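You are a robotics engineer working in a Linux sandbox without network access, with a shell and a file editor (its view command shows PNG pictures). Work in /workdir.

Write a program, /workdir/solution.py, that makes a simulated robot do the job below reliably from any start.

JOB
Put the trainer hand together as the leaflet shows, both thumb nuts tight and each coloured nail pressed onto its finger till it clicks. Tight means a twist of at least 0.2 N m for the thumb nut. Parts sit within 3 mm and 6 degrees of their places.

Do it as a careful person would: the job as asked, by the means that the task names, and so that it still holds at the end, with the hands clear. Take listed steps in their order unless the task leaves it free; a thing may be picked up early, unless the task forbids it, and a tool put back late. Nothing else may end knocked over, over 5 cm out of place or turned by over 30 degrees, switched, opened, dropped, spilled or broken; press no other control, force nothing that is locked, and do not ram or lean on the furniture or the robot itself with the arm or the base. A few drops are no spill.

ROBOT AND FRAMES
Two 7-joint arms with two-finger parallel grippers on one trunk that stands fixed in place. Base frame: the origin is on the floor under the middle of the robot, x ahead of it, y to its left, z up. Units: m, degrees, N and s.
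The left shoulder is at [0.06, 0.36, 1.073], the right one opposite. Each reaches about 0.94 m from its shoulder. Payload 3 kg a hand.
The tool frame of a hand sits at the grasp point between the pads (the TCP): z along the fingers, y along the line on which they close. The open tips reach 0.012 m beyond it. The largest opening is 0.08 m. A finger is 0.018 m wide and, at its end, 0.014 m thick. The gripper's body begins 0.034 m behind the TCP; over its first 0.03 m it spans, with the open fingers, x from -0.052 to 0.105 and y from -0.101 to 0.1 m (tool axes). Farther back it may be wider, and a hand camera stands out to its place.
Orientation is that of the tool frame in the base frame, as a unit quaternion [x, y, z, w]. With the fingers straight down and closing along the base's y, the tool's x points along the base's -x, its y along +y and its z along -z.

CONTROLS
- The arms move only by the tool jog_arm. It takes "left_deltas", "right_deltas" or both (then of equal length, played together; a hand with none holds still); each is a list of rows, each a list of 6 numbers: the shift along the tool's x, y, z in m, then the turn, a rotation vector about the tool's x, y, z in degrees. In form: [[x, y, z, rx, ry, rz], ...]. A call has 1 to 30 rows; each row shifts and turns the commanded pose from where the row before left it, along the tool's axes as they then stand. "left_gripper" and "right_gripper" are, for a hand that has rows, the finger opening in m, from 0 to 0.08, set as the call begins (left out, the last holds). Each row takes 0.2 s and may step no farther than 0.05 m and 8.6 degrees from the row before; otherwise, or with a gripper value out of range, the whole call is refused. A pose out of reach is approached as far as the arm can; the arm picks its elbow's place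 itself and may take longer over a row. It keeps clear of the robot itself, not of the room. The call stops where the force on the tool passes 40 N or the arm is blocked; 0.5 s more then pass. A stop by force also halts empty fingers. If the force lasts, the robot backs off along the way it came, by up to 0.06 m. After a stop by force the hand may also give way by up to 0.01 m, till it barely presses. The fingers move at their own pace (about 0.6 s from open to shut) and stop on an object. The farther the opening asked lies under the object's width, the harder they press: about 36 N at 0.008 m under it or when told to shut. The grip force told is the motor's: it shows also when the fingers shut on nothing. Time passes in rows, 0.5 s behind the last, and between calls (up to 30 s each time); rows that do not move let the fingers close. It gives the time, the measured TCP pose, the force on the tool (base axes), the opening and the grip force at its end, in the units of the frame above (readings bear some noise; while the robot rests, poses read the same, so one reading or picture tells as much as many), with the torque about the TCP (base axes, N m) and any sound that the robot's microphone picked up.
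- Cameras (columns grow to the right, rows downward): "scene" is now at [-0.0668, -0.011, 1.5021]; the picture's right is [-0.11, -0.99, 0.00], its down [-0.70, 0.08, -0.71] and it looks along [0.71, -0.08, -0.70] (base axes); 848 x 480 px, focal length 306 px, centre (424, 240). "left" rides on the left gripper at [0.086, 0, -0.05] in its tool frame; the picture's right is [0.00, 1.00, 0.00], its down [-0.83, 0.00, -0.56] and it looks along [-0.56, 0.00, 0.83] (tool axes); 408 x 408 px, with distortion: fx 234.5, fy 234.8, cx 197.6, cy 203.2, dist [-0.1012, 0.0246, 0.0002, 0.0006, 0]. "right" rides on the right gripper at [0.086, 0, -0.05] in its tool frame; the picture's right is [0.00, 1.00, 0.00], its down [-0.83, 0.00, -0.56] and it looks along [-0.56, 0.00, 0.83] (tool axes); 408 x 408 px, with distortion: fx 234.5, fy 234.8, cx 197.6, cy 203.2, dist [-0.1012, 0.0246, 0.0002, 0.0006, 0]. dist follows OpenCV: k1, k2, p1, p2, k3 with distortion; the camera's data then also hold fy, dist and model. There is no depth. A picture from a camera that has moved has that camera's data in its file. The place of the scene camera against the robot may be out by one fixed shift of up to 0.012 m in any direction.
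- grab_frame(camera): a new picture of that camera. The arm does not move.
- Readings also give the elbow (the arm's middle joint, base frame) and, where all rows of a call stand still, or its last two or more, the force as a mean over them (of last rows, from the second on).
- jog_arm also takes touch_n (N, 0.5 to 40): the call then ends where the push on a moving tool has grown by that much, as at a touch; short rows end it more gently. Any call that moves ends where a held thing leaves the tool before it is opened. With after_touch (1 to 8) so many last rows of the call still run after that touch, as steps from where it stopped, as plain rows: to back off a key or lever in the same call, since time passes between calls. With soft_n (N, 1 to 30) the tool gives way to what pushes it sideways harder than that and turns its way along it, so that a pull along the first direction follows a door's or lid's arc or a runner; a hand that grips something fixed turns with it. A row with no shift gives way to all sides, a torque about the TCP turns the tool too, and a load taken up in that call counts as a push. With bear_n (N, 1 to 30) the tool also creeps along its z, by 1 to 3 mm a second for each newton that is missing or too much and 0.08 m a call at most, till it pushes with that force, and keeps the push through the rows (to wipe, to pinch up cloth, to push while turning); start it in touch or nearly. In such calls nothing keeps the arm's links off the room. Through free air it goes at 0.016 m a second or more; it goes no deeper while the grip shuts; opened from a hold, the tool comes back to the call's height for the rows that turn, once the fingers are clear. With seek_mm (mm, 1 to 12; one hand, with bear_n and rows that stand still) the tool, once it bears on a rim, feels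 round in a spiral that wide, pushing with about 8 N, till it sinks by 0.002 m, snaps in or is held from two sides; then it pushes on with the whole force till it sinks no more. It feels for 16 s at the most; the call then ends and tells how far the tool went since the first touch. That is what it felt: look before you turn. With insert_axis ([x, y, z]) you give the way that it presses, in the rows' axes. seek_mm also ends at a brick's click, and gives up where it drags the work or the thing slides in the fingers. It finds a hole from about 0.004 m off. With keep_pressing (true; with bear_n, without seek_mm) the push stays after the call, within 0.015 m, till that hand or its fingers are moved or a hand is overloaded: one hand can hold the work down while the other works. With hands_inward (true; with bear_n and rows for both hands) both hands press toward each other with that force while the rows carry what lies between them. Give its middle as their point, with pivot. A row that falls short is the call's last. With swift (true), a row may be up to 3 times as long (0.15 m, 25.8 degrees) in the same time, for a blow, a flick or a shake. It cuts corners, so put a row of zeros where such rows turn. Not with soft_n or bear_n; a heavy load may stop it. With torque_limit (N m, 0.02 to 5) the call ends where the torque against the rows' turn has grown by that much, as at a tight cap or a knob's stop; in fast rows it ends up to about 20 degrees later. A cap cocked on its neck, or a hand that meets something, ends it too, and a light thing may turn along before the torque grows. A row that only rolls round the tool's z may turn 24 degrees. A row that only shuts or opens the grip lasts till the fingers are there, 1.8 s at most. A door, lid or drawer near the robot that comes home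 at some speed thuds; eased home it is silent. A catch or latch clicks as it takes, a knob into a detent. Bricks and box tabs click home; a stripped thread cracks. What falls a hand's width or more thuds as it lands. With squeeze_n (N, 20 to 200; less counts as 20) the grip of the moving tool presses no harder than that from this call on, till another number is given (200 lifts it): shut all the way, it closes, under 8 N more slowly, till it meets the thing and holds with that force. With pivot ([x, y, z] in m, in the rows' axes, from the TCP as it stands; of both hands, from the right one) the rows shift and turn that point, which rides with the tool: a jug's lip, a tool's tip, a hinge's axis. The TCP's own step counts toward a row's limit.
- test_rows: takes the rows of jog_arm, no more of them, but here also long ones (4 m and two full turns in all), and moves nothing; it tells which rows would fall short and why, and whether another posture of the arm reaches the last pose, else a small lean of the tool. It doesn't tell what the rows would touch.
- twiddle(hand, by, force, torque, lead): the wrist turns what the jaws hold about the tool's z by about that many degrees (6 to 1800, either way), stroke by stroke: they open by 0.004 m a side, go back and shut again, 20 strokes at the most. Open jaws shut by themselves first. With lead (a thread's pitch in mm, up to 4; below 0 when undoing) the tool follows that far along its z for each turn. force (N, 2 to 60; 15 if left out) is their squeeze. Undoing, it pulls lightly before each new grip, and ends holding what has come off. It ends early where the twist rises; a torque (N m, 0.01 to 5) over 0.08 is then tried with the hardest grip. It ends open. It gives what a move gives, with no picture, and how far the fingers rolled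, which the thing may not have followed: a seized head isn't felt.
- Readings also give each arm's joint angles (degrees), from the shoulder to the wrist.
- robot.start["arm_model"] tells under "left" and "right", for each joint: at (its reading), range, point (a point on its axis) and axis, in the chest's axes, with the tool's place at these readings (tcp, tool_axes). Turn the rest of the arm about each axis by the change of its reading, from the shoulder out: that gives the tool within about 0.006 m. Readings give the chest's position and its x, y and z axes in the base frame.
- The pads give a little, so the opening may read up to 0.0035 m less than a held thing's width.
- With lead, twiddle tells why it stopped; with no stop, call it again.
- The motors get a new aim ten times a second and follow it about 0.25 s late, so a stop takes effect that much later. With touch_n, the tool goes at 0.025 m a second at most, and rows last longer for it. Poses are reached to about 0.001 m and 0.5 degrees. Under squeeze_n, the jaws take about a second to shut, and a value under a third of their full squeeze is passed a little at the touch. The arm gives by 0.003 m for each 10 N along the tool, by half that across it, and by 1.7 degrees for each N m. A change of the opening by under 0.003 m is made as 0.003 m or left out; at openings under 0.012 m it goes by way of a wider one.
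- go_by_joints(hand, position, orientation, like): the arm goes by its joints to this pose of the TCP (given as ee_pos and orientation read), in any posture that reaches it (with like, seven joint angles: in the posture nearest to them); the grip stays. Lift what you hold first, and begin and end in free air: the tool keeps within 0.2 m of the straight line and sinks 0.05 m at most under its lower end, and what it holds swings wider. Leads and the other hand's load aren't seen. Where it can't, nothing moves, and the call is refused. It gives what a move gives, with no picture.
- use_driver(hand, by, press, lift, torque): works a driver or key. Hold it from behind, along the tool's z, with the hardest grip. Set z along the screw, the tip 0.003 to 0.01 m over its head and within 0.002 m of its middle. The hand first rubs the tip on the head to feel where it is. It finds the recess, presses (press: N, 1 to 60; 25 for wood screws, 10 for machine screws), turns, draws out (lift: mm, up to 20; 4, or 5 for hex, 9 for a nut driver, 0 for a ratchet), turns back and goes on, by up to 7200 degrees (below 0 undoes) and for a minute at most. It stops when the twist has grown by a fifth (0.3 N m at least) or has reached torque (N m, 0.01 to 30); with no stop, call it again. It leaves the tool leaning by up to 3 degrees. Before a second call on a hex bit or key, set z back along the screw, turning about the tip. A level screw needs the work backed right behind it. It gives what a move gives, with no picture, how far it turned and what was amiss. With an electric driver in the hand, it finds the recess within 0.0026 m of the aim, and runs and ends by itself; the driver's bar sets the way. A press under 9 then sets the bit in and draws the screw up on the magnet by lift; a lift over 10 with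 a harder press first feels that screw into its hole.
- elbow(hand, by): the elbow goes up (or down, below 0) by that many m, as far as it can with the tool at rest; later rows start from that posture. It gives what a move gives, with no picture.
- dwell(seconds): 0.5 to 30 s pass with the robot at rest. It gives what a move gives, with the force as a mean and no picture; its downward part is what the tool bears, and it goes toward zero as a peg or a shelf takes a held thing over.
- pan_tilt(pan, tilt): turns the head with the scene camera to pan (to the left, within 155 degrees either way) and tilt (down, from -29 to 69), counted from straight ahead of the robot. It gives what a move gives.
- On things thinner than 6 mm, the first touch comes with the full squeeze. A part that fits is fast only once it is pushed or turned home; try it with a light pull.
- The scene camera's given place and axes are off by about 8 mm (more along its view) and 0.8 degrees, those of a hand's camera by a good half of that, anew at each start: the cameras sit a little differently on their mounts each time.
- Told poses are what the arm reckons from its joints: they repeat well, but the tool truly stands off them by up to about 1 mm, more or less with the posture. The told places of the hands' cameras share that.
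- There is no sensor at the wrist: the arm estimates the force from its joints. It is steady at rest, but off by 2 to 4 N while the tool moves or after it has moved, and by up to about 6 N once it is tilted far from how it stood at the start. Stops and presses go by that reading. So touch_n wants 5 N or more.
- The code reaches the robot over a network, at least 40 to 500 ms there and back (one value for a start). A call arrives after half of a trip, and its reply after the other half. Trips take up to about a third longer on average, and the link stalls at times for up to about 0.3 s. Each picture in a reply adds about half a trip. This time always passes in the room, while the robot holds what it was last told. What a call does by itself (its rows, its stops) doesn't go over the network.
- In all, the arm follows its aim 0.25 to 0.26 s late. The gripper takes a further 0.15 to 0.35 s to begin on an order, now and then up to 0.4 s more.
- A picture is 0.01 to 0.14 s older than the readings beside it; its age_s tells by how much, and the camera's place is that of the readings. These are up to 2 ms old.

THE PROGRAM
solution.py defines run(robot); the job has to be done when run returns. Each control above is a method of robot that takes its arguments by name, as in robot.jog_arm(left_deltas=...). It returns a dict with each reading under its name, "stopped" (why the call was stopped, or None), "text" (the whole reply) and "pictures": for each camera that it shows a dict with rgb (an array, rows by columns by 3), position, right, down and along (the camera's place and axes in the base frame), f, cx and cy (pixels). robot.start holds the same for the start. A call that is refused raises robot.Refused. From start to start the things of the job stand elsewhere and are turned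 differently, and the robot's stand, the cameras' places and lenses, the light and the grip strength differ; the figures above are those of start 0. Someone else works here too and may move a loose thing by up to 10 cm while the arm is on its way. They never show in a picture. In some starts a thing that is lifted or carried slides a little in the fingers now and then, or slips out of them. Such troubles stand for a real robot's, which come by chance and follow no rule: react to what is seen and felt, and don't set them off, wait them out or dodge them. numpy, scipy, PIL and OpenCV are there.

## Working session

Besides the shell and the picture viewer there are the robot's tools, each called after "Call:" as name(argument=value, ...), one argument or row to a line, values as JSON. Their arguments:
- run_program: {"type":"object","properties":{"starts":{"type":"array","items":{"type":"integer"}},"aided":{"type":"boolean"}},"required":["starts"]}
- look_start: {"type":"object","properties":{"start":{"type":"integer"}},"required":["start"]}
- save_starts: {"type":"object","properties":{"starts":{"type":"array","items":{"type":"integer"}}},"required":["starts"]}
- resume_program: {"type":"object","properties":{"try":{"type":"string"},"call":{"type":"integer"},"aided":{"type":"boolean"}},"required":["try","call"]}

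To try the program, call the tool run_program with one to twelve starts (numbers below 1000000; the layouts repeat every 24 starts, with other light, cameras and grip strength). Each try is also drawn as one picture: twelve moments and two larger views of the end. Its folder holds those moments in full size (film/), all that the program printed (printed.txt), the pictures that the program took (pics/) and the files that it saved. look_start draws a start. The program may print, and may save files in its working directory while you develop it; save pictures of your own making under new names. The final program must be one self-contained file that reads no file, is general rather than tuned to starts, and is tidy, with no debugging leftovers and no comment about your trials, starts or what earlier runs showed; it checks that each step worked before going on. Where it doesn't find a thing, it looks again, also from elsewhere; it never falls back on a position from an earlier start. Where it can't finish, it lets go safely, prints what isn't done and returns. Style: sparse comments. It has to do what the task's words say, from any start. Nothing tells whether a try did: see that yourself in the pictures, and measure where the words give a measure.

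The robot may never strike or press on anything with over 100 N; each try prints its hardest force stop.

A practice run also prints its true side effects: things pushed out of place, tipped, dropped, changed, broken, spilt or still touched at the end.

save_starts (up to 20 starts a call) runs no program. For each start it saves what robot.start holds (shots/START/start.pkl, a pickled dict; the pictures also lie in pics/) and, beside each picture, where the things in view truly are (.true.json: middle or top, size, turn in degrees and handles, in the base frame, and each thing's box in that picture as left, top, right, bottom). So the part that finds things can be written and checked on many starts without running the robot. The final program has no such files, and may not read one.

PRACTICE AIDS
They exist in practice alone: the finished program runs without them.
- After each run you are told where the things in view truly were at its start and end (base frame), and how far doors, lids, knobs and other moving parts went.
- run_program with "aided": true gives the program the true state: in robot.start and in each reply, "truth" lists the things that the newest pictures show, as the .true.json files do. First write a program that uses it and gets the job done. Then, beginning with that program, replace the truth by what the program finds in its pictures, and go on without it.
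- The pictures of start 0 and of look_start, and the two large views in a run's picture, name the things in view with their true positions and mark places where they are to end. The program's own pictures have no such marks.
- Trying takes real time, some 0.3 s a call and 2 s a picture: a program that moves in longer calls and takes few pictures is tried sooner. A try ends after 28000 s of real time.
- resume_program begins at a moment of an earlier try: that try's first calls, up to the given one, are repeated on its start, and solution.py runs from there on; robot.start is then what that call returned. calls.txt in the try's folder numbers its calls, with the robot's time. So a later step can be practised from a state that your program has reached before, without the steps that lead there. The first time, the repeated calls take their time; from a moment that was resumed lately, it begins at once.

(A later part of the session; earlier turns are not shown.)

View /workdir/pics/a.png

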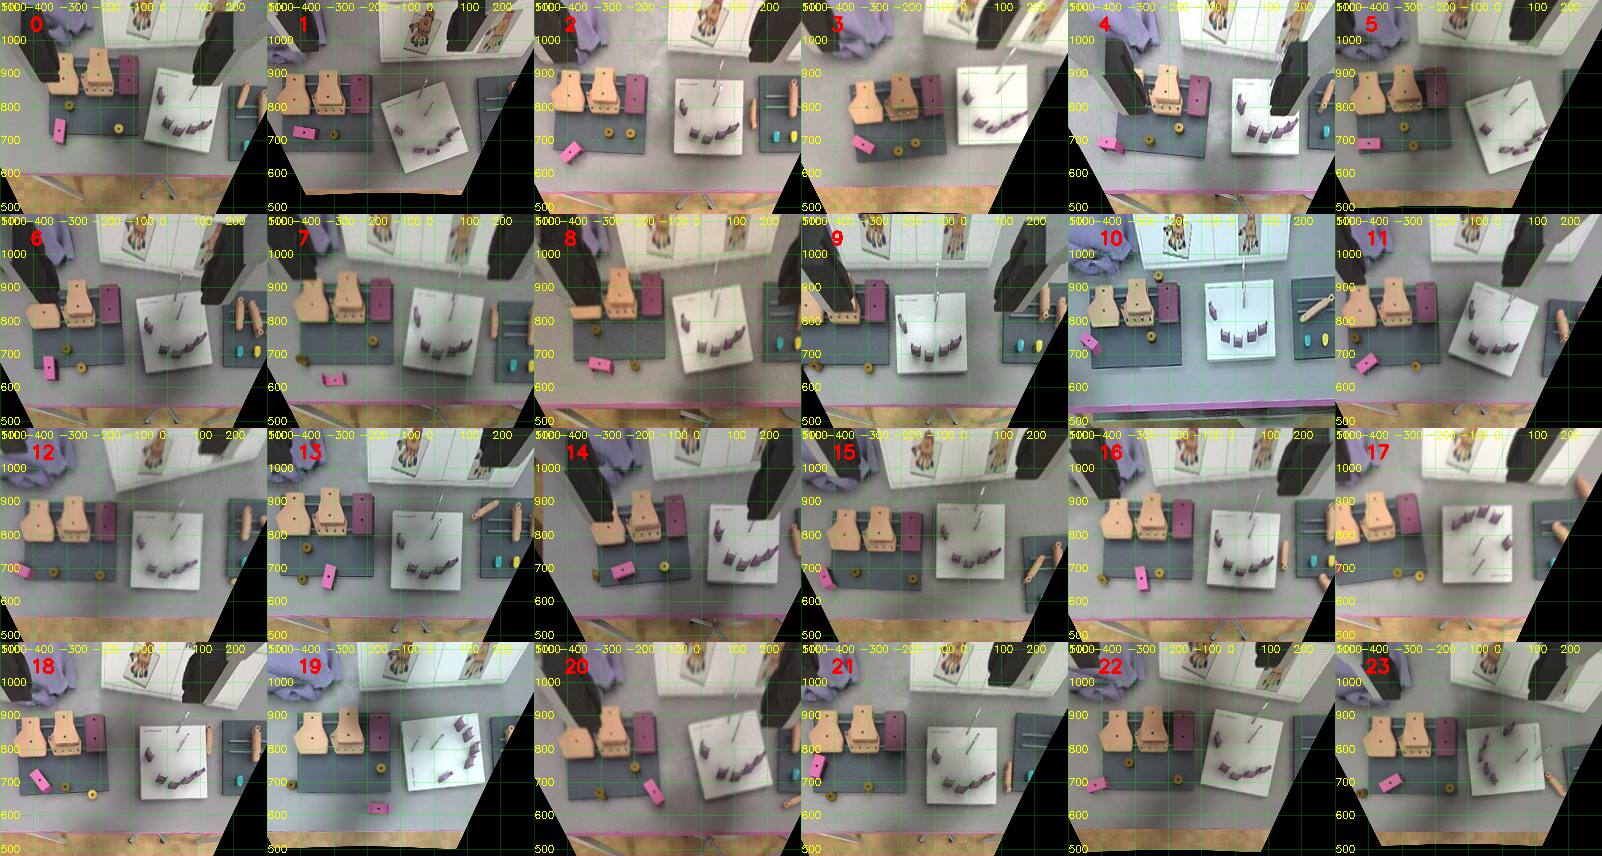

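```bash
cd /workdir; ls; for f in src/*.py; do echo "=== $f"; cat $f; done
```

```text
dev
pics
runs
shots
solution.py
src
start0
tab.py
=== src/00_head.py
"""Assembles the trainer hand: cushion, palm, fingers, back, cuff, thumb nuts, nails."""
import itertools

import cv2
import numpy as np
from scipy import ndimage
from scipy.spatial import cKDTree
from scipy.spatial.transform import Rotation

MM = 0.001
X, Y, Z = np.eye(3)


# ---------------------------------------------------------------- poses

def pose(at=(0, 0, 0), rot=None):
    T = np.eye(4)
    T[:3, 3] = at
    if rot is not None:
        T[:3, :3] = rot
    return T


def turn(axis, degrees):
    return pose(rot=Rotation.from_rotvec(np.radians(degrees) * np.asarray(axis, float)).as_matrix())


def inv(T):
    return pose(-T[:3, :3].T @ T[:3, 3], T[:3, :3].T)


def put(T, points):
    return np.asarray(points) @ T[:3, :3].T + T[:3, 3]


def exp(d):
    return pose(d[:3], Rotation.from_rotvec(d[3:]).as_matrix())


def log(T):
    return np.r_[T[:3, 3], Rotation.from_matrix(T[:3, :3]).as_rotvec()]


def apart(A, B):
    """Distance in m and angle in degrees between two poses."""
    d = log(inv(A) @ B)
    return np.linalg.norm(d[:3]), np.degrees(np.linalg.norm(d[3:]))


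def unit(v):
    return v / max(np.linalg.norm(v), 1e-12)


def heading(v):
    return np.degrees(np.arctan2(v[1], v[0]))


def wrap(degrees):
    return (degrees + 180) % 360 - 180


def raised(T, dz):
    return pose((0, 0, dz)) @ T


def about(point, T):
    return pose(point) @ T @ pose(-np.asarray(point))


def sigmas(mm, degrees):
    return np.r_[np.ones(3) * np.asarray(mm) * MM, np.radians(np.ones(3) * np.asarray(degrees))]

=== src/10_shapes.py

# ---------------------------------------------------------------- shapes (unions of convex pieces, sizes in mm)

def circle(r, at=(0, 0), n=24):
    a = np.arange(n) * 2 * np.pi / n
    return np.c_[at[0] + r * np.cos(a), at[1] + r * np.sin(a)]


def oblong(x0, x1, y0, y1):
    return np.array([[x0, y0], [x1, y0], [x1, y1], [x0, y1]], float)


def prism(outline, z0, z1, corner=0.0, bevel=0.0):
    """A convex counter-clockwise outline, extruded, with rounded corners and bevelled edges."""
    outline = np.asarray(outline, float)
    rings = []
    steps = [(bevel, 0), (0.3 * bevel, 0.3 * bevel), (0, bevel)] if bevel else [(0, 0)]
    for inset, rise in steps:
        ring = outline
        if corner:
            ring = []
            for a, b, c in zip(np.roll(outline, 1, 0), outline, np.roll(outline, -1, 0)):
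                m, n = (unit(np.array([e[1], -e[0]])) for e in (b - a, c - b))
                centre = b - corner * (m + n) / (1 + m @ n)
                ring += [centre + (corner - inset) * unit(m + (n - m) * t) for t in np.linspace(0, 1, 5)]
        rings += [np.c_[ring, np.full(len(ring), z)] for z in (z0 + rise, z1 - rise)]
    return np.vstack(rings)


def box(x0, x1, y0, y1, z0, z1):
    return prism(oblong(x0, x1, y0, y1), z0, z1)


class Shape:
    """pieces show the part's colour, extras don't; holes are (x, y, z, radius, facing)."""

    def __init__(self, colour, pieces, holes=(), extras=()):
        self.colour = colour
        self.pieces = [p * MM for p in pieces]
        self.extras = [p * MM for p in extras]
        self.holes = [(np.array(h[:3]) * MM, h[3] * MM, h[4]) for h in holes]
        self.points = np.vstack(self.pieces)
        self.low, self.high = self.points.min(0), self.points.max(0)
        self.centre = (self.low + self.high) / 2

=== src/20_vision.py

# ---------------------------------------------------------------- pictures

# Direction (degrees), tolerance, least and greatest strength of (log R/G, log B/G).
COLOURS = {
    'skin': (-41, 19, 0.15, 0.62), 'brass': (-74, 15, 0.33, 9), 'cradle': (41, 22, 0.12, 0.42),
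    'plum': (29, 16, 0.30, 9), 'pink': (31, 16, 0.33, 9), 'board': (135, 45, 0.055, 0.3),
    'purple': (63, 15, 0.42, 9), 'blue': (115, 20, 0.40, 9), 'red': (8, 14, 0.50, 9),
    'teal': (178, 24, 0.35, 9), 'yellow': (-84, 13, 0.45, 9)}


def likeness(rgb, colour):
    angle, spread, least, most = COLOURS[colour]
    q = np.log(np.maximum(rgb, 0) + 5)
    u, v = q[..., 0] - q[..., 1], q[..., 2] - q[..., 1]
    strength = np.hypot(u, v)
    off = np.abs(wrap(np.degrees(np.arctan2(v, u)) - angle))
    terms = [(spread - off) / (0.6 * spread), (strength - least) / (0.6 * least), (most - strength) / (0.3 * most)]
    return np.clip(0.5 + np.min(terms, 0), 0, 1)


def tint(rgb, colour):
    a = np.radians(COLOURS[colour][0])
    return np.cos(a) * (rgb[..., 0] - rgb[..., 1]) + np.sin(a) * (rgb[..., 2] - rgb[..., 1])


def sample(image, uv):
    uv = np.asarray(uv, np.float32)
    flat = uv.reshape(-1, uv.shape[-2], 2)
    out = cv2.remap(image, flat, None, cv2.INTER_LINEAR, borderMode=cv2.BORDER_REPLICATE)
    return out.reshape(uv.shape[:-1] + image.shape[2:])


def jaws(gap):
    """Convex pieces of the two gripper fingers in the tool frame."""
    g = gap / MM / 2
    parts = [box(-9.5, 9.5, g, g + 15, -5, 12.5),
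             np.vstack([box(-10, 10, g + 8, g + 16, -5, -5), box(-11, 11, g + 17, g + 26, -22, -22)]),
             box(-11, 11, g + 11, g + 27, -40, -21)]
    return [p * MM * (1, side, 1) for p in parts for side in (1, -1)]


class Eye:
    """What has been learnt about one hand camera."""

    def __init__(self, on_tool):
        self.on_tool = on_tool
        self.mount = np.eye(4)
        self.white = np.ones(3, np.float32)


class View:
    def __init__(self, eye, picture, gap):
        self.eye, self.gap, self.raw = eye, gap, picture['rgb']
        axes = np.stack([picture[k] for k in ('right', 'down', 'along')], 1)
        self.told = pose(picture['position'], Rotation.from_matrix(axes).as_matrix())
        self.tool = self.told @ inv(eye.on_tool)
        self.focal = np.array([picture['f'], picture.get('fy', picture['f'])])
        self.middle = np.array([picture['cx'], picture['cy']])
        self.dist = np.array(picture.get('dist', np.zeros(5)), float)
        self.size = np.array(self.raw.shape[1::-1])
        self.refresh()

    def refresh(self):
        self.rgb = self.raw.astype(np.float32) / self.eye.white
        self.maps = {}
        hidden = np.zeros(self.raw.shape[:2], np.uint8)
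        body = box(-25, 22, -100, 100, -50, -35) * MM
        to_camera = inv(self.eye.on_tool @ self.eye.mount)
        for piece in jaws(self.gap) + [body]:
            cv2.fillPoly(hidden, [self.polygon(put(to_camera, piece))], 1)
        hidden = cv2.dilate(hidden, np.ones((5, 5), np.uint8))
        hidden[:3], hidden[-3:], hidden[:, :3], hidden[:, -3:] = 1, 1, 1, 1
        self.open = 1 - hidden.astype(np.float32)

    @property
    def camera(self):
        return self.told @ self.eye.mount

    def pixels(self, P):
        p = P[..., :2] / np.maximum(P[..., 2:], 1e-3)
        x, y = p[..., 0], p[..., 1]
        k1, k2, p1, p2, k3 = self.dist
        r = np.minimum(x * x + y * y, 3.0)
        bent = np.stack([x * k + 2 * p1 * x * y + p2 * (r + 2 * x * x),
                         y * k + p1 * (r + 2 * y * y) + 2 * p2 * x * y], -1)
        return np.clip(bent * self.focal + self.middle, -5000, 5000)

    def project(self, points):
        return self.pixels(put(inv(self.camera), points))

    def polygon(self, P, scale=1):
        ring = P[hull(P)]
        t = np.linspace(0, 1, 6, endpoint=False)[:, None]
        dense = ring[:, None] * (1 - t) + np.roll(ring, -1, 0)[:, None] * t
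        return np.round(self.pixels(dense.reshape(-1, 3)) * scale).astype(np.int32)

    def on_plane(self, uv, z):
        K = np.array([[self.focal[0], 0, self.middle[0]], [0, self.focal[1], self.middle[1]], [0, 0, 1]])
        n = cv2.undistortPoints(np.asarray(uv, float).reshape(-1, 1, 2), K, self.dist).reshape(-1, 2)
        C = self.camera
        rays = np.c_[n, np.ones(len(n))] @ C[:3, :3].T
        return C[:3, 3] + rays * ((z - C[2, 3]) / np.minimum(rays[:, 2], -1e-3))[:, None]

    def shows(self, colour):
        if colour not in self.maps:
            self.maps[colour] = likeness(cv2.GaussianBlur(self.rgb, (0, 0), 0.8), colour).astype(np.float32)
        return self.maps[colour]

    def sees(self, points):
        P = put(inv(self.camera), points)
        return (sample(self.open, self.pixels(P)) > 0.9) & (P[..., 2] > 0.02)

    def cover(self, pieces, T):
        mask = np.zeros(self.raw.shape[:2], np.uint8)
        M = inv(self.camera) @ T
        for piece in pieces:
            P = put(M, piece)
            if P[:, 2].min() > 0.02:
                cv2.fillPoly(mask, [self.polygon(P, 8)], 1, shift=3)
        return mask


def hull(P):
    flat = (P[:, :2] / np.maximum(P[:, 2:], 1e-3)).astype(np.float32)
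    return cv2.convexHull(flat, returnPoints=False)[:, 0]


def outline(view, shape, M, spacing=2.5):
    """Points of the shape on its silhouette and hole rims, with the direction along the edge."""
    polygons, found = [], []
    for piece in shape.pieces:
        P = put(M, piece)
        if P[:, 2].min() < 0.02:
            continue
        order = hull(P)
        ring = piece[order]
        flat = P[order, :2] / P[order, 2:] * view.focal
        edge = np.roll(flat, -1, 0) - flat
        length = np.maximum(np.linalg.norm(edge, axis=1), 1e-9)
        start = np.r_[0, np.cumsum(length)]
        s = np.arange(0.5, start[-1], max(spacing, start[-1] / 300))
        i = np.searchsorted(start, s) - 1
        t = ((s - start[i]) / length[i])[:, None]
        along = np.roll(ring, -1, 0) - ring
        normal = np.c_[edge[:, 1], -edge[:, 0]] / length[:, None]
        polygons.append((normal, (normal * flat).sum(1)))
        found.append((ring[i] + t * along[i], along[i], flat[i] + t * edge[i] + 1.2 * normal[i]))
    points, tangents, rims = [np.zeros((0, 3))], [np.zeros((0, 3))], [np.zeros(0, bool)]
    for k, (p, along, outside) in enumerate(found):
        free = np.ones(len(p), bool)
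        for j, (normal, offset) in enumerate(polygons):
            if j != k:
                free &= (outside @ normal.T - offset).max(1) > 0
        points.append(p[free])
        tangents.append(along[free])
        rims.append(np.zeros(free.sum(), bool))
    lens = inv(M)[:3, 3]
    for centre, radius, facing in shape.holes:
        if facing * unit(lens - centre)[2] > 0.35 and put(M, centre)[2] > 0.02:
            ring = np.c_[circle(1, n=20), np.zeros(20)]
            points.append(centre + radius * ring)
            tangents.append(-facing * np.cross(Z, ring))
            rims.append(np.ones(20, bool))
    return np.vstack(points), np.vstack(tangents), np.concatenate(rims)


def edges(view, shape, M, span, blocked=None):
    """Looks across the predicted outline for the real edge; M takes the shape into the camera frame."""
    points, tangents, rim = outline(view, shape, M)
    P = put(M, points)
    uv = view.pixels(P)
    keep = np.zeros(0, bool)
    if len(P):
        keep = sample(view.open if blocked is None else view.open * (1 - blocked), uv) > 0.9
    if not keep.any():
        return None
    points, tangents, rim, P, uv = (a[keep] for a in (points, tangents, rim, P, uv))
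    tangents = tangents / np.maximum(np.linalg.norm(tangents, axis=1), 1e-12)[:, None]
    along = view.pixels(P + 1e-5 * tangents @ M[:3, :3].T) - uv
    normal = np.c_[along[:, 1], -along[:, 0]] / np.maximum(np.linalg.norm(along, axis=1), 1e-12)[:, None]
    s = np.arange(-span - 4, span + 4.01, 0.5)
    line = uv[:, None] + s[:, None] * normal[:, None]
    rgb = sample(view.rgb, line)
    like = ndimage.uniform_filter1d(sample(view.shows(shape.colour), line), 3, 1)
    inner, outer = np.roll(like, 5, 1), np.roll(like, -5, 1)
    light = ndimage.uniform_filter1d(rgb.mean(2), 9, 1) + 15
    slope = -ndimage.gaussian_filter1d(tint(rgb, shape.colour), 1.6, 1, order=1)
    weight = inner * (1 - outer)
    if rim.any():
        slope[rim] = np.linalg.norm(ndimage.gaussian_filter1d(rgb[rim], 1.4, 1, order=1), axis=2)
        weight[rim] = outer[rim] * (np.abs(s) <= 4)
    peak = (slope >= np.roll(slope, 1, 1)) & (slope > np.roll(slope, -1, 1)) & (np.abs(s) <= span)
    peak &= (weight > 0.3) & (slope > np.where(rim, 0.035, 0.008)[:, None] * light)
    peak &= sample(view.open, line) > 0.9
    merit = peak * np.sqrt(np.abs(slope)) * weight / (1 + (s / (0.8 * span)) ** 2)
    k = np.clip(merit.argmax(1), 1, len(s) - 2)
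    i = np.arange(len(k))
    a, b, c = slope[i, k - 1], slope[i, k], slope[i, k + 1]
    shift = s[k] + 0.25 * (a - c) / np.minimum(a - 2 * b + c, -1e-9)
    return dict(points=points, normal=normal, rim=rim, hit=merit[i, k] > 0, shift=shift,
                target=uv + shift[:, None] * normal)


def misfit(view, M, seen):
    """Edge distances in pixels, and their derivatives by the shape's pose and by the camera's."""
    hit = seen['hit']
    p, n = seen['points'][hit], seen['normal'][hit]
    P = put(M, p)
    uv = view.pixels(P)
    g = np.stack([((view.pixels(P + 1e-6 * e) - uv) * n).sum(1) / 1e-6 for e in np.eye(3)], 1)
    local = g @ M[:3, :3]
    return ((uv - seen['target'][hit]) * n).sum(1), np.c_[local, np.cross(p, local)], -np.c_[g, np.cross(P, g)]


def trust(r, rim, scale):
    return np.where(rim, 1.0, 0.35) / (1 + (r / scale) ** 2) ** 2 / 0.6 ** 2


def fit(shape, T, views, sigma, spans=(10, 6, 4, 3, 2), prior=None, held=False, blocked=None):
    """Refines the pose T (in the tool frame if held); sigma ties it to the prior, about the shape's centre."""
    C = pose(shape.centre)
    prior = T if prior is None else prior
    lenses = [inv(v.eye.on_tool @ v.eye.mount if held else v.camera) for v in views]
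    blocked = blocked or [None] * len(views)
    lever = np.eye(6)
    lever[:3, 3:] = np.cross(shape.centre, np.eye(3)).T
    seen = []
    for span in spans:
        seen = [(v, L, edges(v, shape, L @ T, span, b)) for v, L, b in zip(views, lenses, blocked)]
        seen = [s for s in seen if s[2] is not None]
        for scale in (span, span / 2, span / 2.5):
            H = np.diag(1 / sigma ** 2)
            g = H @ log(inv(prior @ C) @ T @ C)
            for v, L, e in seen:
                r, J, _ = misfit(v, L @ T, e)
                J = J @ lever
                w = trust(r, e['rim'][e['hit']], 1.5 * scale)
                H = H + J.T @ (J * w[:, None])
                g = g + J.T @ (w * r)
            T = T @ C @ exp(-np.linalg.solve(H, g)) @ inv(C)
    close = sum((np.abs(misfit(v, L @ T, e)[0]) < 1.3).sum() for v, L, e in seen)
    count = sum(len(e['hit']) for _, _, e in seen)
    return T, close / max(count, 25)
```

```bash
cd /workdir; cat dev/lib0.py; cat dev/shapes_fit.py; cat dev/mont.py; ls dev runs
```

```text
import numpy as np, pickle, json
from scipy.spatial.transform import Rotation as Rot
from PIL import Image

def down(yaw=0.0, pitch=0.0, roll=0.0):
    """Tool straight down; yaw about base z; pitch>0 swings the fingers away from the camera side."""
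    R0 = np.array([[-1., 0, 0], [0, 1, 0], [0, 0, -1]])
    return Rot.from_euler('z', yaw, degrees=True).as_matrix() @ R0 @ Rot.from_euler('y', -pitch, degrees=True).as_matrix() @ Rot.from_euler('x', roll, degrees=True).as_matrix()

class Rig:
    def __init__(s, robot):
        s.r = robot; s.last = robot.start; s.cmd = {}
        for h in ('left', 'right'): s.sync(h)
        s.n = 0
    def pose(s, h):
        return np.array(s.last[h + '_ee_pos'], float), Rot.from_quat(s.last[h + '_orientation']).as_matrix()
    def sync(s, h):
        s.cmd[h] = s.pose(h)
    def rows(s, p0, R0, p1, R1, step=0.04, astep=8.0, nmin=1):
        rv = Rot.from_matrix(R0.T @ R1).as_rotvec()
        n = max(nmin, int(np.ceil(np.linalg.norm(p1 - p0) / step)), int(np.ceil(np.degrees(np.linalg.norm(rv)) / astep)))
        out = []; R = R0
        for i in range(n):
            out.append(list(R.T @ (p1 - p0) / n) + list(np.degrees(rv) / n))
            R = R @ Rot.from_rotvec(rv / n).as_matrix()
        return [[float(x) for x in r] for r in out]
    def move(s, h, p, R=None, grip=None, step=0.04, **kw):
        p0, R0 = s.pose(h)
        if R is None: R = R0
        rows = s.rows(p0, R0, np.array(p, float), R, step)
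        while rows:
            a = {h + '_deltas': rows[:30]}; rows = rows[30:]
            if grip is not None: a[h + '_gripper'] = grip
            s.last = s.r.jog_arm(**a, **kw)
            if s.last['stopped']:
                print('stopped', s.last['stopped']); break
        q, Q = s.pose(h)
        print(h, 'to', np.round(p, 4), 'err', np.round((q - p) * 1000, 1), 'ang', round(np.degrees(Rot.from_matrix(Q.T @ R).magnitude()), 2), 'F', s.last[h + '_force'], 'gap', s.last[h + '_finger_gap'], 't', s.last['time_s'], 'pics', list(s.last.get('pictures', {})))
        return s.last
    def snap(s, h, name):
        r = s.r.grab_frame(camera=h)
        p = dict(r['pictures'][h]); p['truth'] = r.get('truth'); 
        if h != 'scene': p['tool'] = s.pose(h)
        pickle.dump(p, open(f'snap_{name}.pkl', 'wb'))
        Image.fromarray(p['rgb']).save(f'snap_{name}.png')
        return r
    def look(s, h, target, dist, yaw=0, elev=90):
        """camera looks at target from dist, with that elevation"""
        R = down(yaw, (90 - elev) - 34.2)
        along = R @ np.array([-0.562, 0, 0.827])
        cam = np.array(target) - dist * along
        p = cam - R @ np.array([0.086, 0, -0.05])
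        return s.move(h, p, R)

def reach(h, p, R):
    S = np.array([0.06, 0.36 if h == 'left' else -0.36, 1.073])
    d = np.array(p) - 0.207 * R[:, 2] - S
    a = d @ R[:, 2]
    return np.hypot(a, np.linalg.norm(d - a * R[:, 2]) - 0.088)

def lookpose(target, dist, yaw=0, elev=90, roll=0):
    R = down(yaw, (90 - elev) - 34.2, roll)
    along = R @ np.array([-0.562, 0, 0.827])
    return np.array(target) - dist * along - R @ np.array([0.086, 0, -0.05]), R

def view(g, h, name, target, dist, yaw=0, elev=56, roll=0, zmin=0.80):
    p, R = lookpose(target, dist, yaw, elev, roll)
    if reach(h, p, R) > 0.708 or p[2] < zmin:
        print('skip', name, np.round(p, 3), round(reach(h, p, R), 3)); return
    g.move(h, p, R); g.snap(h, name)

def aim(cam, target, up=(0, 0, 1)):
    """tool pose whose camera sits at cam and looks at target, picture's down toward up"""
    a = np.array(target, float) - cam; a /= np.linalg.norm(a)
    d = np.array(up, float) - a * (a @ up); d /= np.linalg.norm(d)
    C = np.stack([np.cross(d, a), d, a], 1)
    M = np.array([[0, -0.827, -0.562], [1, 0, 0], [0, -0.562, 0.827]])
    R = Rot.from_matrix(C @ M.T).as_matrix()
    return np.array(cam) - R @ [0.086, 0, -0.05], R

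import sys
for f in ('00_head','10_shapes','20_vision'): exec(open(f'/workdir/src/{f}.py').read())
import pickle, glob
from mont import mont
def mk_base(q):
    P=[]
    for i in range(5):
        T=pose((q[f'x{i}'],q[f'y{i}'],0))@turn(Z,q[f'a{i}']); w=q['w0'] if i==0 else q['w']; t=q['t']/2
        P+=[put(T,b) for b in (box(-t,t,-w/2,w/2,12,q['h']),box(-t,t,-w/2,-w/2+q['l'],12,q['H']),box(-t,t,w/2-q['l'],w/2,12,q['H']))]
    return Shape('cradle',P)
def plate(q,h):
    return [prism(oblong(-q['w'],q['w'],10,q['top']),0,h,q['c'],q['b']),
      prism([[-q['w'],q['wl']],[q['tx'],q['ty']],[q['lx'],q['f']],[q['rx'],q['f']],[q['sx'],q['sy']],[q['w'],q['wr']]],0,h,q['c'],q['b'])]
def mk_back(q): return Shape('skin',plate(q,q['h']),[(0,0,q['h'],q['r'],1),(0,q['d'],q['h'],q['r'],1)])
def mk_palm(q):
    H=q['H']
    return Shape('skin',plate(q,q['h'])+[prism(oblong(-q['uw'],q['uw'],10,q['utop']),q['h']-2,H,3,1.5),prism([[-q['uw'],36],[q['ul'],10],[q['ul'],-19],[q['ur'],-19],[q['ur'],-5],[q['uw'],36]],q['h']-2,H,3,1.5)],[(0,0,H,q['r'],1),(0,q['d'],H,q['r'],1)])
def mk_cush(q): return Shape('plum',[prism(oblong(-q['w'],q['w'],q['y0'],q['y1']),0,q['h'],q['c'],q['b'])],[(0,0,q['h'],q['r'],1),(0,q['d'],q['h'],q['r'],1)])
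def mk_cuff(q):
    a,b,h,t=q['a'],q['b'],q['h'],q['t']
    return Shape('pink',[box(-a,a,-b,b,h-t,h),box(-a,-a+q['l'],-b,b,0,h),box(a-q['l'],a,-b,b,0,h)],[(0,0,h,q['r'],1),(0,0,h-t,q['r'],-1)])
def mk_nut(q): return Shape('brass',[prism(circle(q['R'],n=32),0,q['h'])],[(0,0,q['h'],q['r'],1),(0,0,0,q['r'],-1)])
def mk_finger(q,L,w):
    e=q['eh']; c=q['b']
    return Shape('skin',[prism(circle(q['R']),0,e),box(0,16,-q['n'],q['n'],0,e),
       prism(oblong(q['x0'],L*0.5,-w,w),0,q['h'],c+.1,c),prism(oblong(20,L-q['st'],-w+q['dw'],w-q['dw']),0,q['h2'],c+.1,c),
       np.vstack([prism(oblong(20,L-q['tl'],-w+q['dw2'],w-q['dw2']),0,q['h3'],c+.1,c),prism(oblong(20,L,-w+q['dw3'],w-q['dw3']),q['z4'],q['h4'],2.6,2.5)])],[(0,0,e,q['r'],1),(0,0,0,q['r'],-1)])
def mk_nail(q):
    xs=[q['x0'],q['x0']+1,q['x0']+3.5,-3,6,11,15,q['x1']-1.2,q['x1']]; ws=[q[f'w{i}'] for i in range(9)]
    o=np.array([(x,-w) for x,w in zip(xs,ws)]+[(x,w) for x,w in zip(xs,ws)][::-1]); c=np.array([3.5,0])
    return [np.vstack([np.c_[c+(o-c)*k,np.full(len(o),z)] for k,z in ((1,0),(1,q['z1']),(q['k2'],q['z2']),(.35,q['z3']))])]
def views(pk,names=None):
    out=[]
    for n,p in pk.items():
        e=Eye(inv(pose(*p['tool']))@pose(p['t0'],p['R0'])); e.mount=inv(pose(p['t0'],p['R0']))@pose(p['t'],p['R'])
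        e.white=np.array([1,1,.98],'f4'); v=View(e,p,0.08); v.name=n; out.append(v)
    return out
def draw(v,items,s=2,box=None):
    im=cv2.resize(v.raw[...,::-1],None,fx=s,fy=s,interpolation=cv2.INTER_CUBIC); im=(255*(im/255.)**.75).astype('u1')
    for sh,T in items:
        M=inv(v.camera)@T; e=edges(v,sh,M,2)
        if e is None: continue
        for p,h in zip(v.pixels(put(M,e['points'])),e['hit']): cv2.circle(im,tuple(np.round((p+.5)*s-.5).astype(int)),1,(0,255,0) if h else (0,0,255),-1)
    return im[::-1,::-1].copy()
def shapefit(mk,q,fixed,inst,V,sig,tight=3.0):
    """inst: list of [T, extra args]"""
    keys=[k for k in q if k not in fixed]; q0=dict(q); n=len(keys); P0=[T for T,_ in inst]
    for it,span in enumerate((8,5,3,2,2,2,2,2)):
        N=n+6*len(inst); H=np.zeros((N,N)); g=np.zeros(N); allr=[]
        for j,(T,a) in enumerate(inst):
            sh=mk(q,*a); shs=[mk({**q,k:q[k]+0.02},*a) for k in keys]
            for v in V:
                if np.linalg.norm(v.camera[:3,3]-T[:3,3])>0.3: continue
                M=inv(v.camera)@T; e=edges(v,sh,M,span)
                if e is None or e['hit'].sum()<20: continue
                r,J,_=misfit(v,M,e); p=e['points'][e['hit']]; rim=e['rim'][e['hit']]
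                Jq=np.zeros((len(r),n))
                # nearest hull edge gives the motion of each outline point
                A=[];B=[];I=[];off=0
                for pc in sh.pieces:
                    Pc=put(M,pc)
                    if Pc[:,2].min()>0.02: o=hull(Pc)+off; I+=list(zip(o,np.roll(o,-1)))
                    off+=len(pc)
                I=np.array(I); a0=sh.points[I[:,0]]; d=sh.points[I[:,1]]-a0
                t=np.clip(((p[:,None]-a0)*d).sum(2)/np.maximum((d*d).sum(1),1e-14),0,1); b=np.linalg.norm(a0+t[...,None]*d-p[:,None],axis=2).argmin(1); t=t[np.arange(len(p)),b][:,None]
                for k,s2 in enumerate(shs):
                    dv=(s2.points-sh.points)/0.02; dp=dv[I[b,0]]*(1-t)+dv[I[b,1]]*t
                    if rim.any():
                        hc=np.array([h[0] for h in sh.holes]); hi=np.linalg.norm(p[rim][:,None]-hc,axis=2).argmin(1)
                        dp[rim]=[((s2.holes[i][0]-sh.holes[i][0])+(x-hc[i])*(s2.holes[i][1]/sh.holes[i][1]-1))/0.02 for i,x in zip(hi,p[rim])]
                    Jq[:,k]=(J[:,:3]*dp).sum(1)
                F=np.zeros((len(r),N)); F[:,:n]=Jq; F[:,n+6*j:n+6*j+6]=J; w=trust(r,rim,max(1.2,span*.6)); H+=F.T@(F*w[:,None]); g+=F.T@(w*r); allr.append(r)
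            s=slice(n+6*j,n+6*j+6); H[s,s]+=np.diag(1/sig**2); g[s]+=log(inv(P0[j])@T)/sig**2
        tt=tight if it>1 else 0.05
        H[:n,:n]+=np.eye(n)/tt**2*(1 if it>1 else 1); g[:n]+=np.array([q[k]-q0[k] for k in keys])/tt**2
        d=-np.linalg.solve(H,g)
        for k,x in zip(keys,d): q[k]+=float(np.clip(x,-1.5,1.5))
        for j in range(len(inst)): inst[j][0]=inst[j][0]@exp(d[n+6*j:n+6*j+6])
    r=np.concatenate(allr); print(mk.__name__,len(r),'mad',round(1.48*np.median(abs(r)),2),{k:round(x,2) for k,x in q.items()})
    for T,a in inst: print('    ',a,T[:3,3].round(4),Rotation.from_matrix(T[:3,:3]).as_euler('xyz',degrees=True).round(2))
    return [(mk(q,*a),T) for T,a in inst]
def W(x,y,z,yaw,o=(0,0,0)): return pose((x,y,z))@turn(Z,yaw)@pose(np.array(o)*MM)
if __name__=='__main__':
    V=views(pickle.load(open('v5.pkl','rb'))); I=[]
    VL=[v for v in V if v.name[0]=='L']; VR=[v for v in V if v.name[0]=='R']
    q=dict(w=28,w0=31,t=9,h=32,H=40,l=4)
    for i,(x,y,a) in enumerate(((-78,9,-152),(-44,-62,-112),(-8,-78,-97),(30,-66,-85),(65,-42,-66))): q.update({f'x{i}':x-12.5,f'y{i}':y-31,f'a{i}':a})
    I+=shapefit(mk_base,q,[],[[W(.79,-.049,.74,-101,(12.5,31,0)),()]],V,sigmas((.01,.01,1),(.3,.3,.001)))
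    pl=dict(w=27,top=72,c=5,b=3,wl=34,tx=-55,ty=4,lx=-38,f=-41,rx=40,sx=42,sy=-4,wr=34,h=9.5,r=3.5,d=56)
    I+=shapefit(mk_back,dict(pl),[],[[W(.878,.308,.755,-90,(6,-16,0)),()]],VL,sigmas(3,(.1,.1,3)))
    I+=shapefit(mk_palm,dict(pl,H=21.5,uw=25,utop=70,ul=-30,ur=39),[],[[W(.878,.207,.755,-90,(6,-16,0)),()]],VL,sigmas(3,(.1,.1,3)))
    I+=shapefit(mk_cush,dict(w=28,y0=-38,y1=72,h=10,c=5,b=2,r=3.5,d=56),[],[[W(.88,.118,.755,-90,(0,-17,0)),()]],VL,sigmas(3,(.1,.1,3)))
    I+=shapefit(mk_cuff,dict(a=30,b=14,h=21,t=4,l=2.5,r=3.5),[],[[W(.715,.314,.7545,169)@turn(Y,8)@pose((0,0,-.0105)),()]],VL,sigmas(3,10))
    I+=shapefit(mk_nut,dict(R=13,h=14,r=3),[],[[W(.724,.145,.748,0),()],[W(.789,.288,.748,0),()]],VL,sigmas(3,.1))
    q=dict(eh=11,b=4,R=7.2,n=4.7,x0=13,h=15,st=23,dw=.4,h2=14,tl=4,dw2=.9,h3=11,dw3=4.5,z4=2,h4=9.5,r=3.3,L0=95.8,L1=81.8,L2=65.8,L3=67.8,w=8.8,wt=10.4)
    def mk_f(q,i): return mk_finger(q,q[f'L{i}'],q['wt' if i==3 else 'w'])
    I+=shapefit(mk_f,q,[],[[W(.788,-.278,.755,181,(-44.3,0,0)),(0,)],[W(.789,-.428,.755,181,(-37.3,0,0)),(1,)],[W(.787,-.328,.755,181,(-29.3,0,0)),(2,)],[W(.788,-.378,.755,181,(-30.3,0,0)),(3,)]],VR,sigmas(3,(.1,.1,3)))
    q=dict(x0=-10.5,x1=19.5,z1=2,z2=4.5,k2=.8,z3=6,**{f'w{i}':w for i,w in enumerate((2,4.5,6.8,7.8,7.7,6.6,4.8,2.4,.5))})
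    def mk_n(q,c): return Shape(c,mk_nail(q))
    I+=shapefit(mk_n,q,['x0'],[[W(.678+.0005*i,-.23-.05*i,.76,181,(-4.5,0,0)),(c,)] for i,c in enumerate(('teal','yellow','purple','blue','red'))],VR,sigmas(3,(.1,.1,3)),1.0)
    pickle.dump([T for _,T in I],open('poses5.pkl','wb'))
    D={v.name:v for v in V}
    mont([draw(D[n],I) for n in ('L4','L12','L21','R14')],'../pics/a.png',1,2)
import sys, cv2, numpy as np
def mont(files, out, scale=2, cols=2, rot=False):
    ims=[]
    for f in files:
        im=cv2.imread(f) if isinstance(f,str) else f
        if rot: im=im[::-1,::-1]
        im=cv2.resize(im,None,fx=scale,fy=scale,interpolation=cv2.INTER_CUBIC)
        if isinstance(f,str): cv2.putText(im,f.split('/')[-1],(5,18),0,0.55,(0,255,255),1,cv2.LINE_AA)
        ims.append(im)
    H=max(i.shape[0] for i in ims); W=max(i.shape[1] for i in ims)
    rows=(len(ims)+cols-1)//cols
    o=np.zeros((rows*H,cols*W,3),np.uint8)
    for k,i in enumerate(ims): o[k//cols*H:k//cols*H+i.shape[0],k%cols*W:k%cols*W+i.shape[1]]=i
    cv2.imwrite(out,o)
if __name__=='__main__':
    mont(sys.argv[5:],sys.argv[1],float(sys.argv[2]),int(sys.argv[3]),bool(int(sys.argv[4])))
dev:
c1.py
e1.py
e2.py
e3.py
e4.py
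geo.py
lib0.py
m1.py
m2.py
m3.py
m4.py
mont.py
poses5.pkl
shapes_fit.py
v5.pkl

runs:
002_start1
004_start0
005_start0
006_start0
007_start0
```

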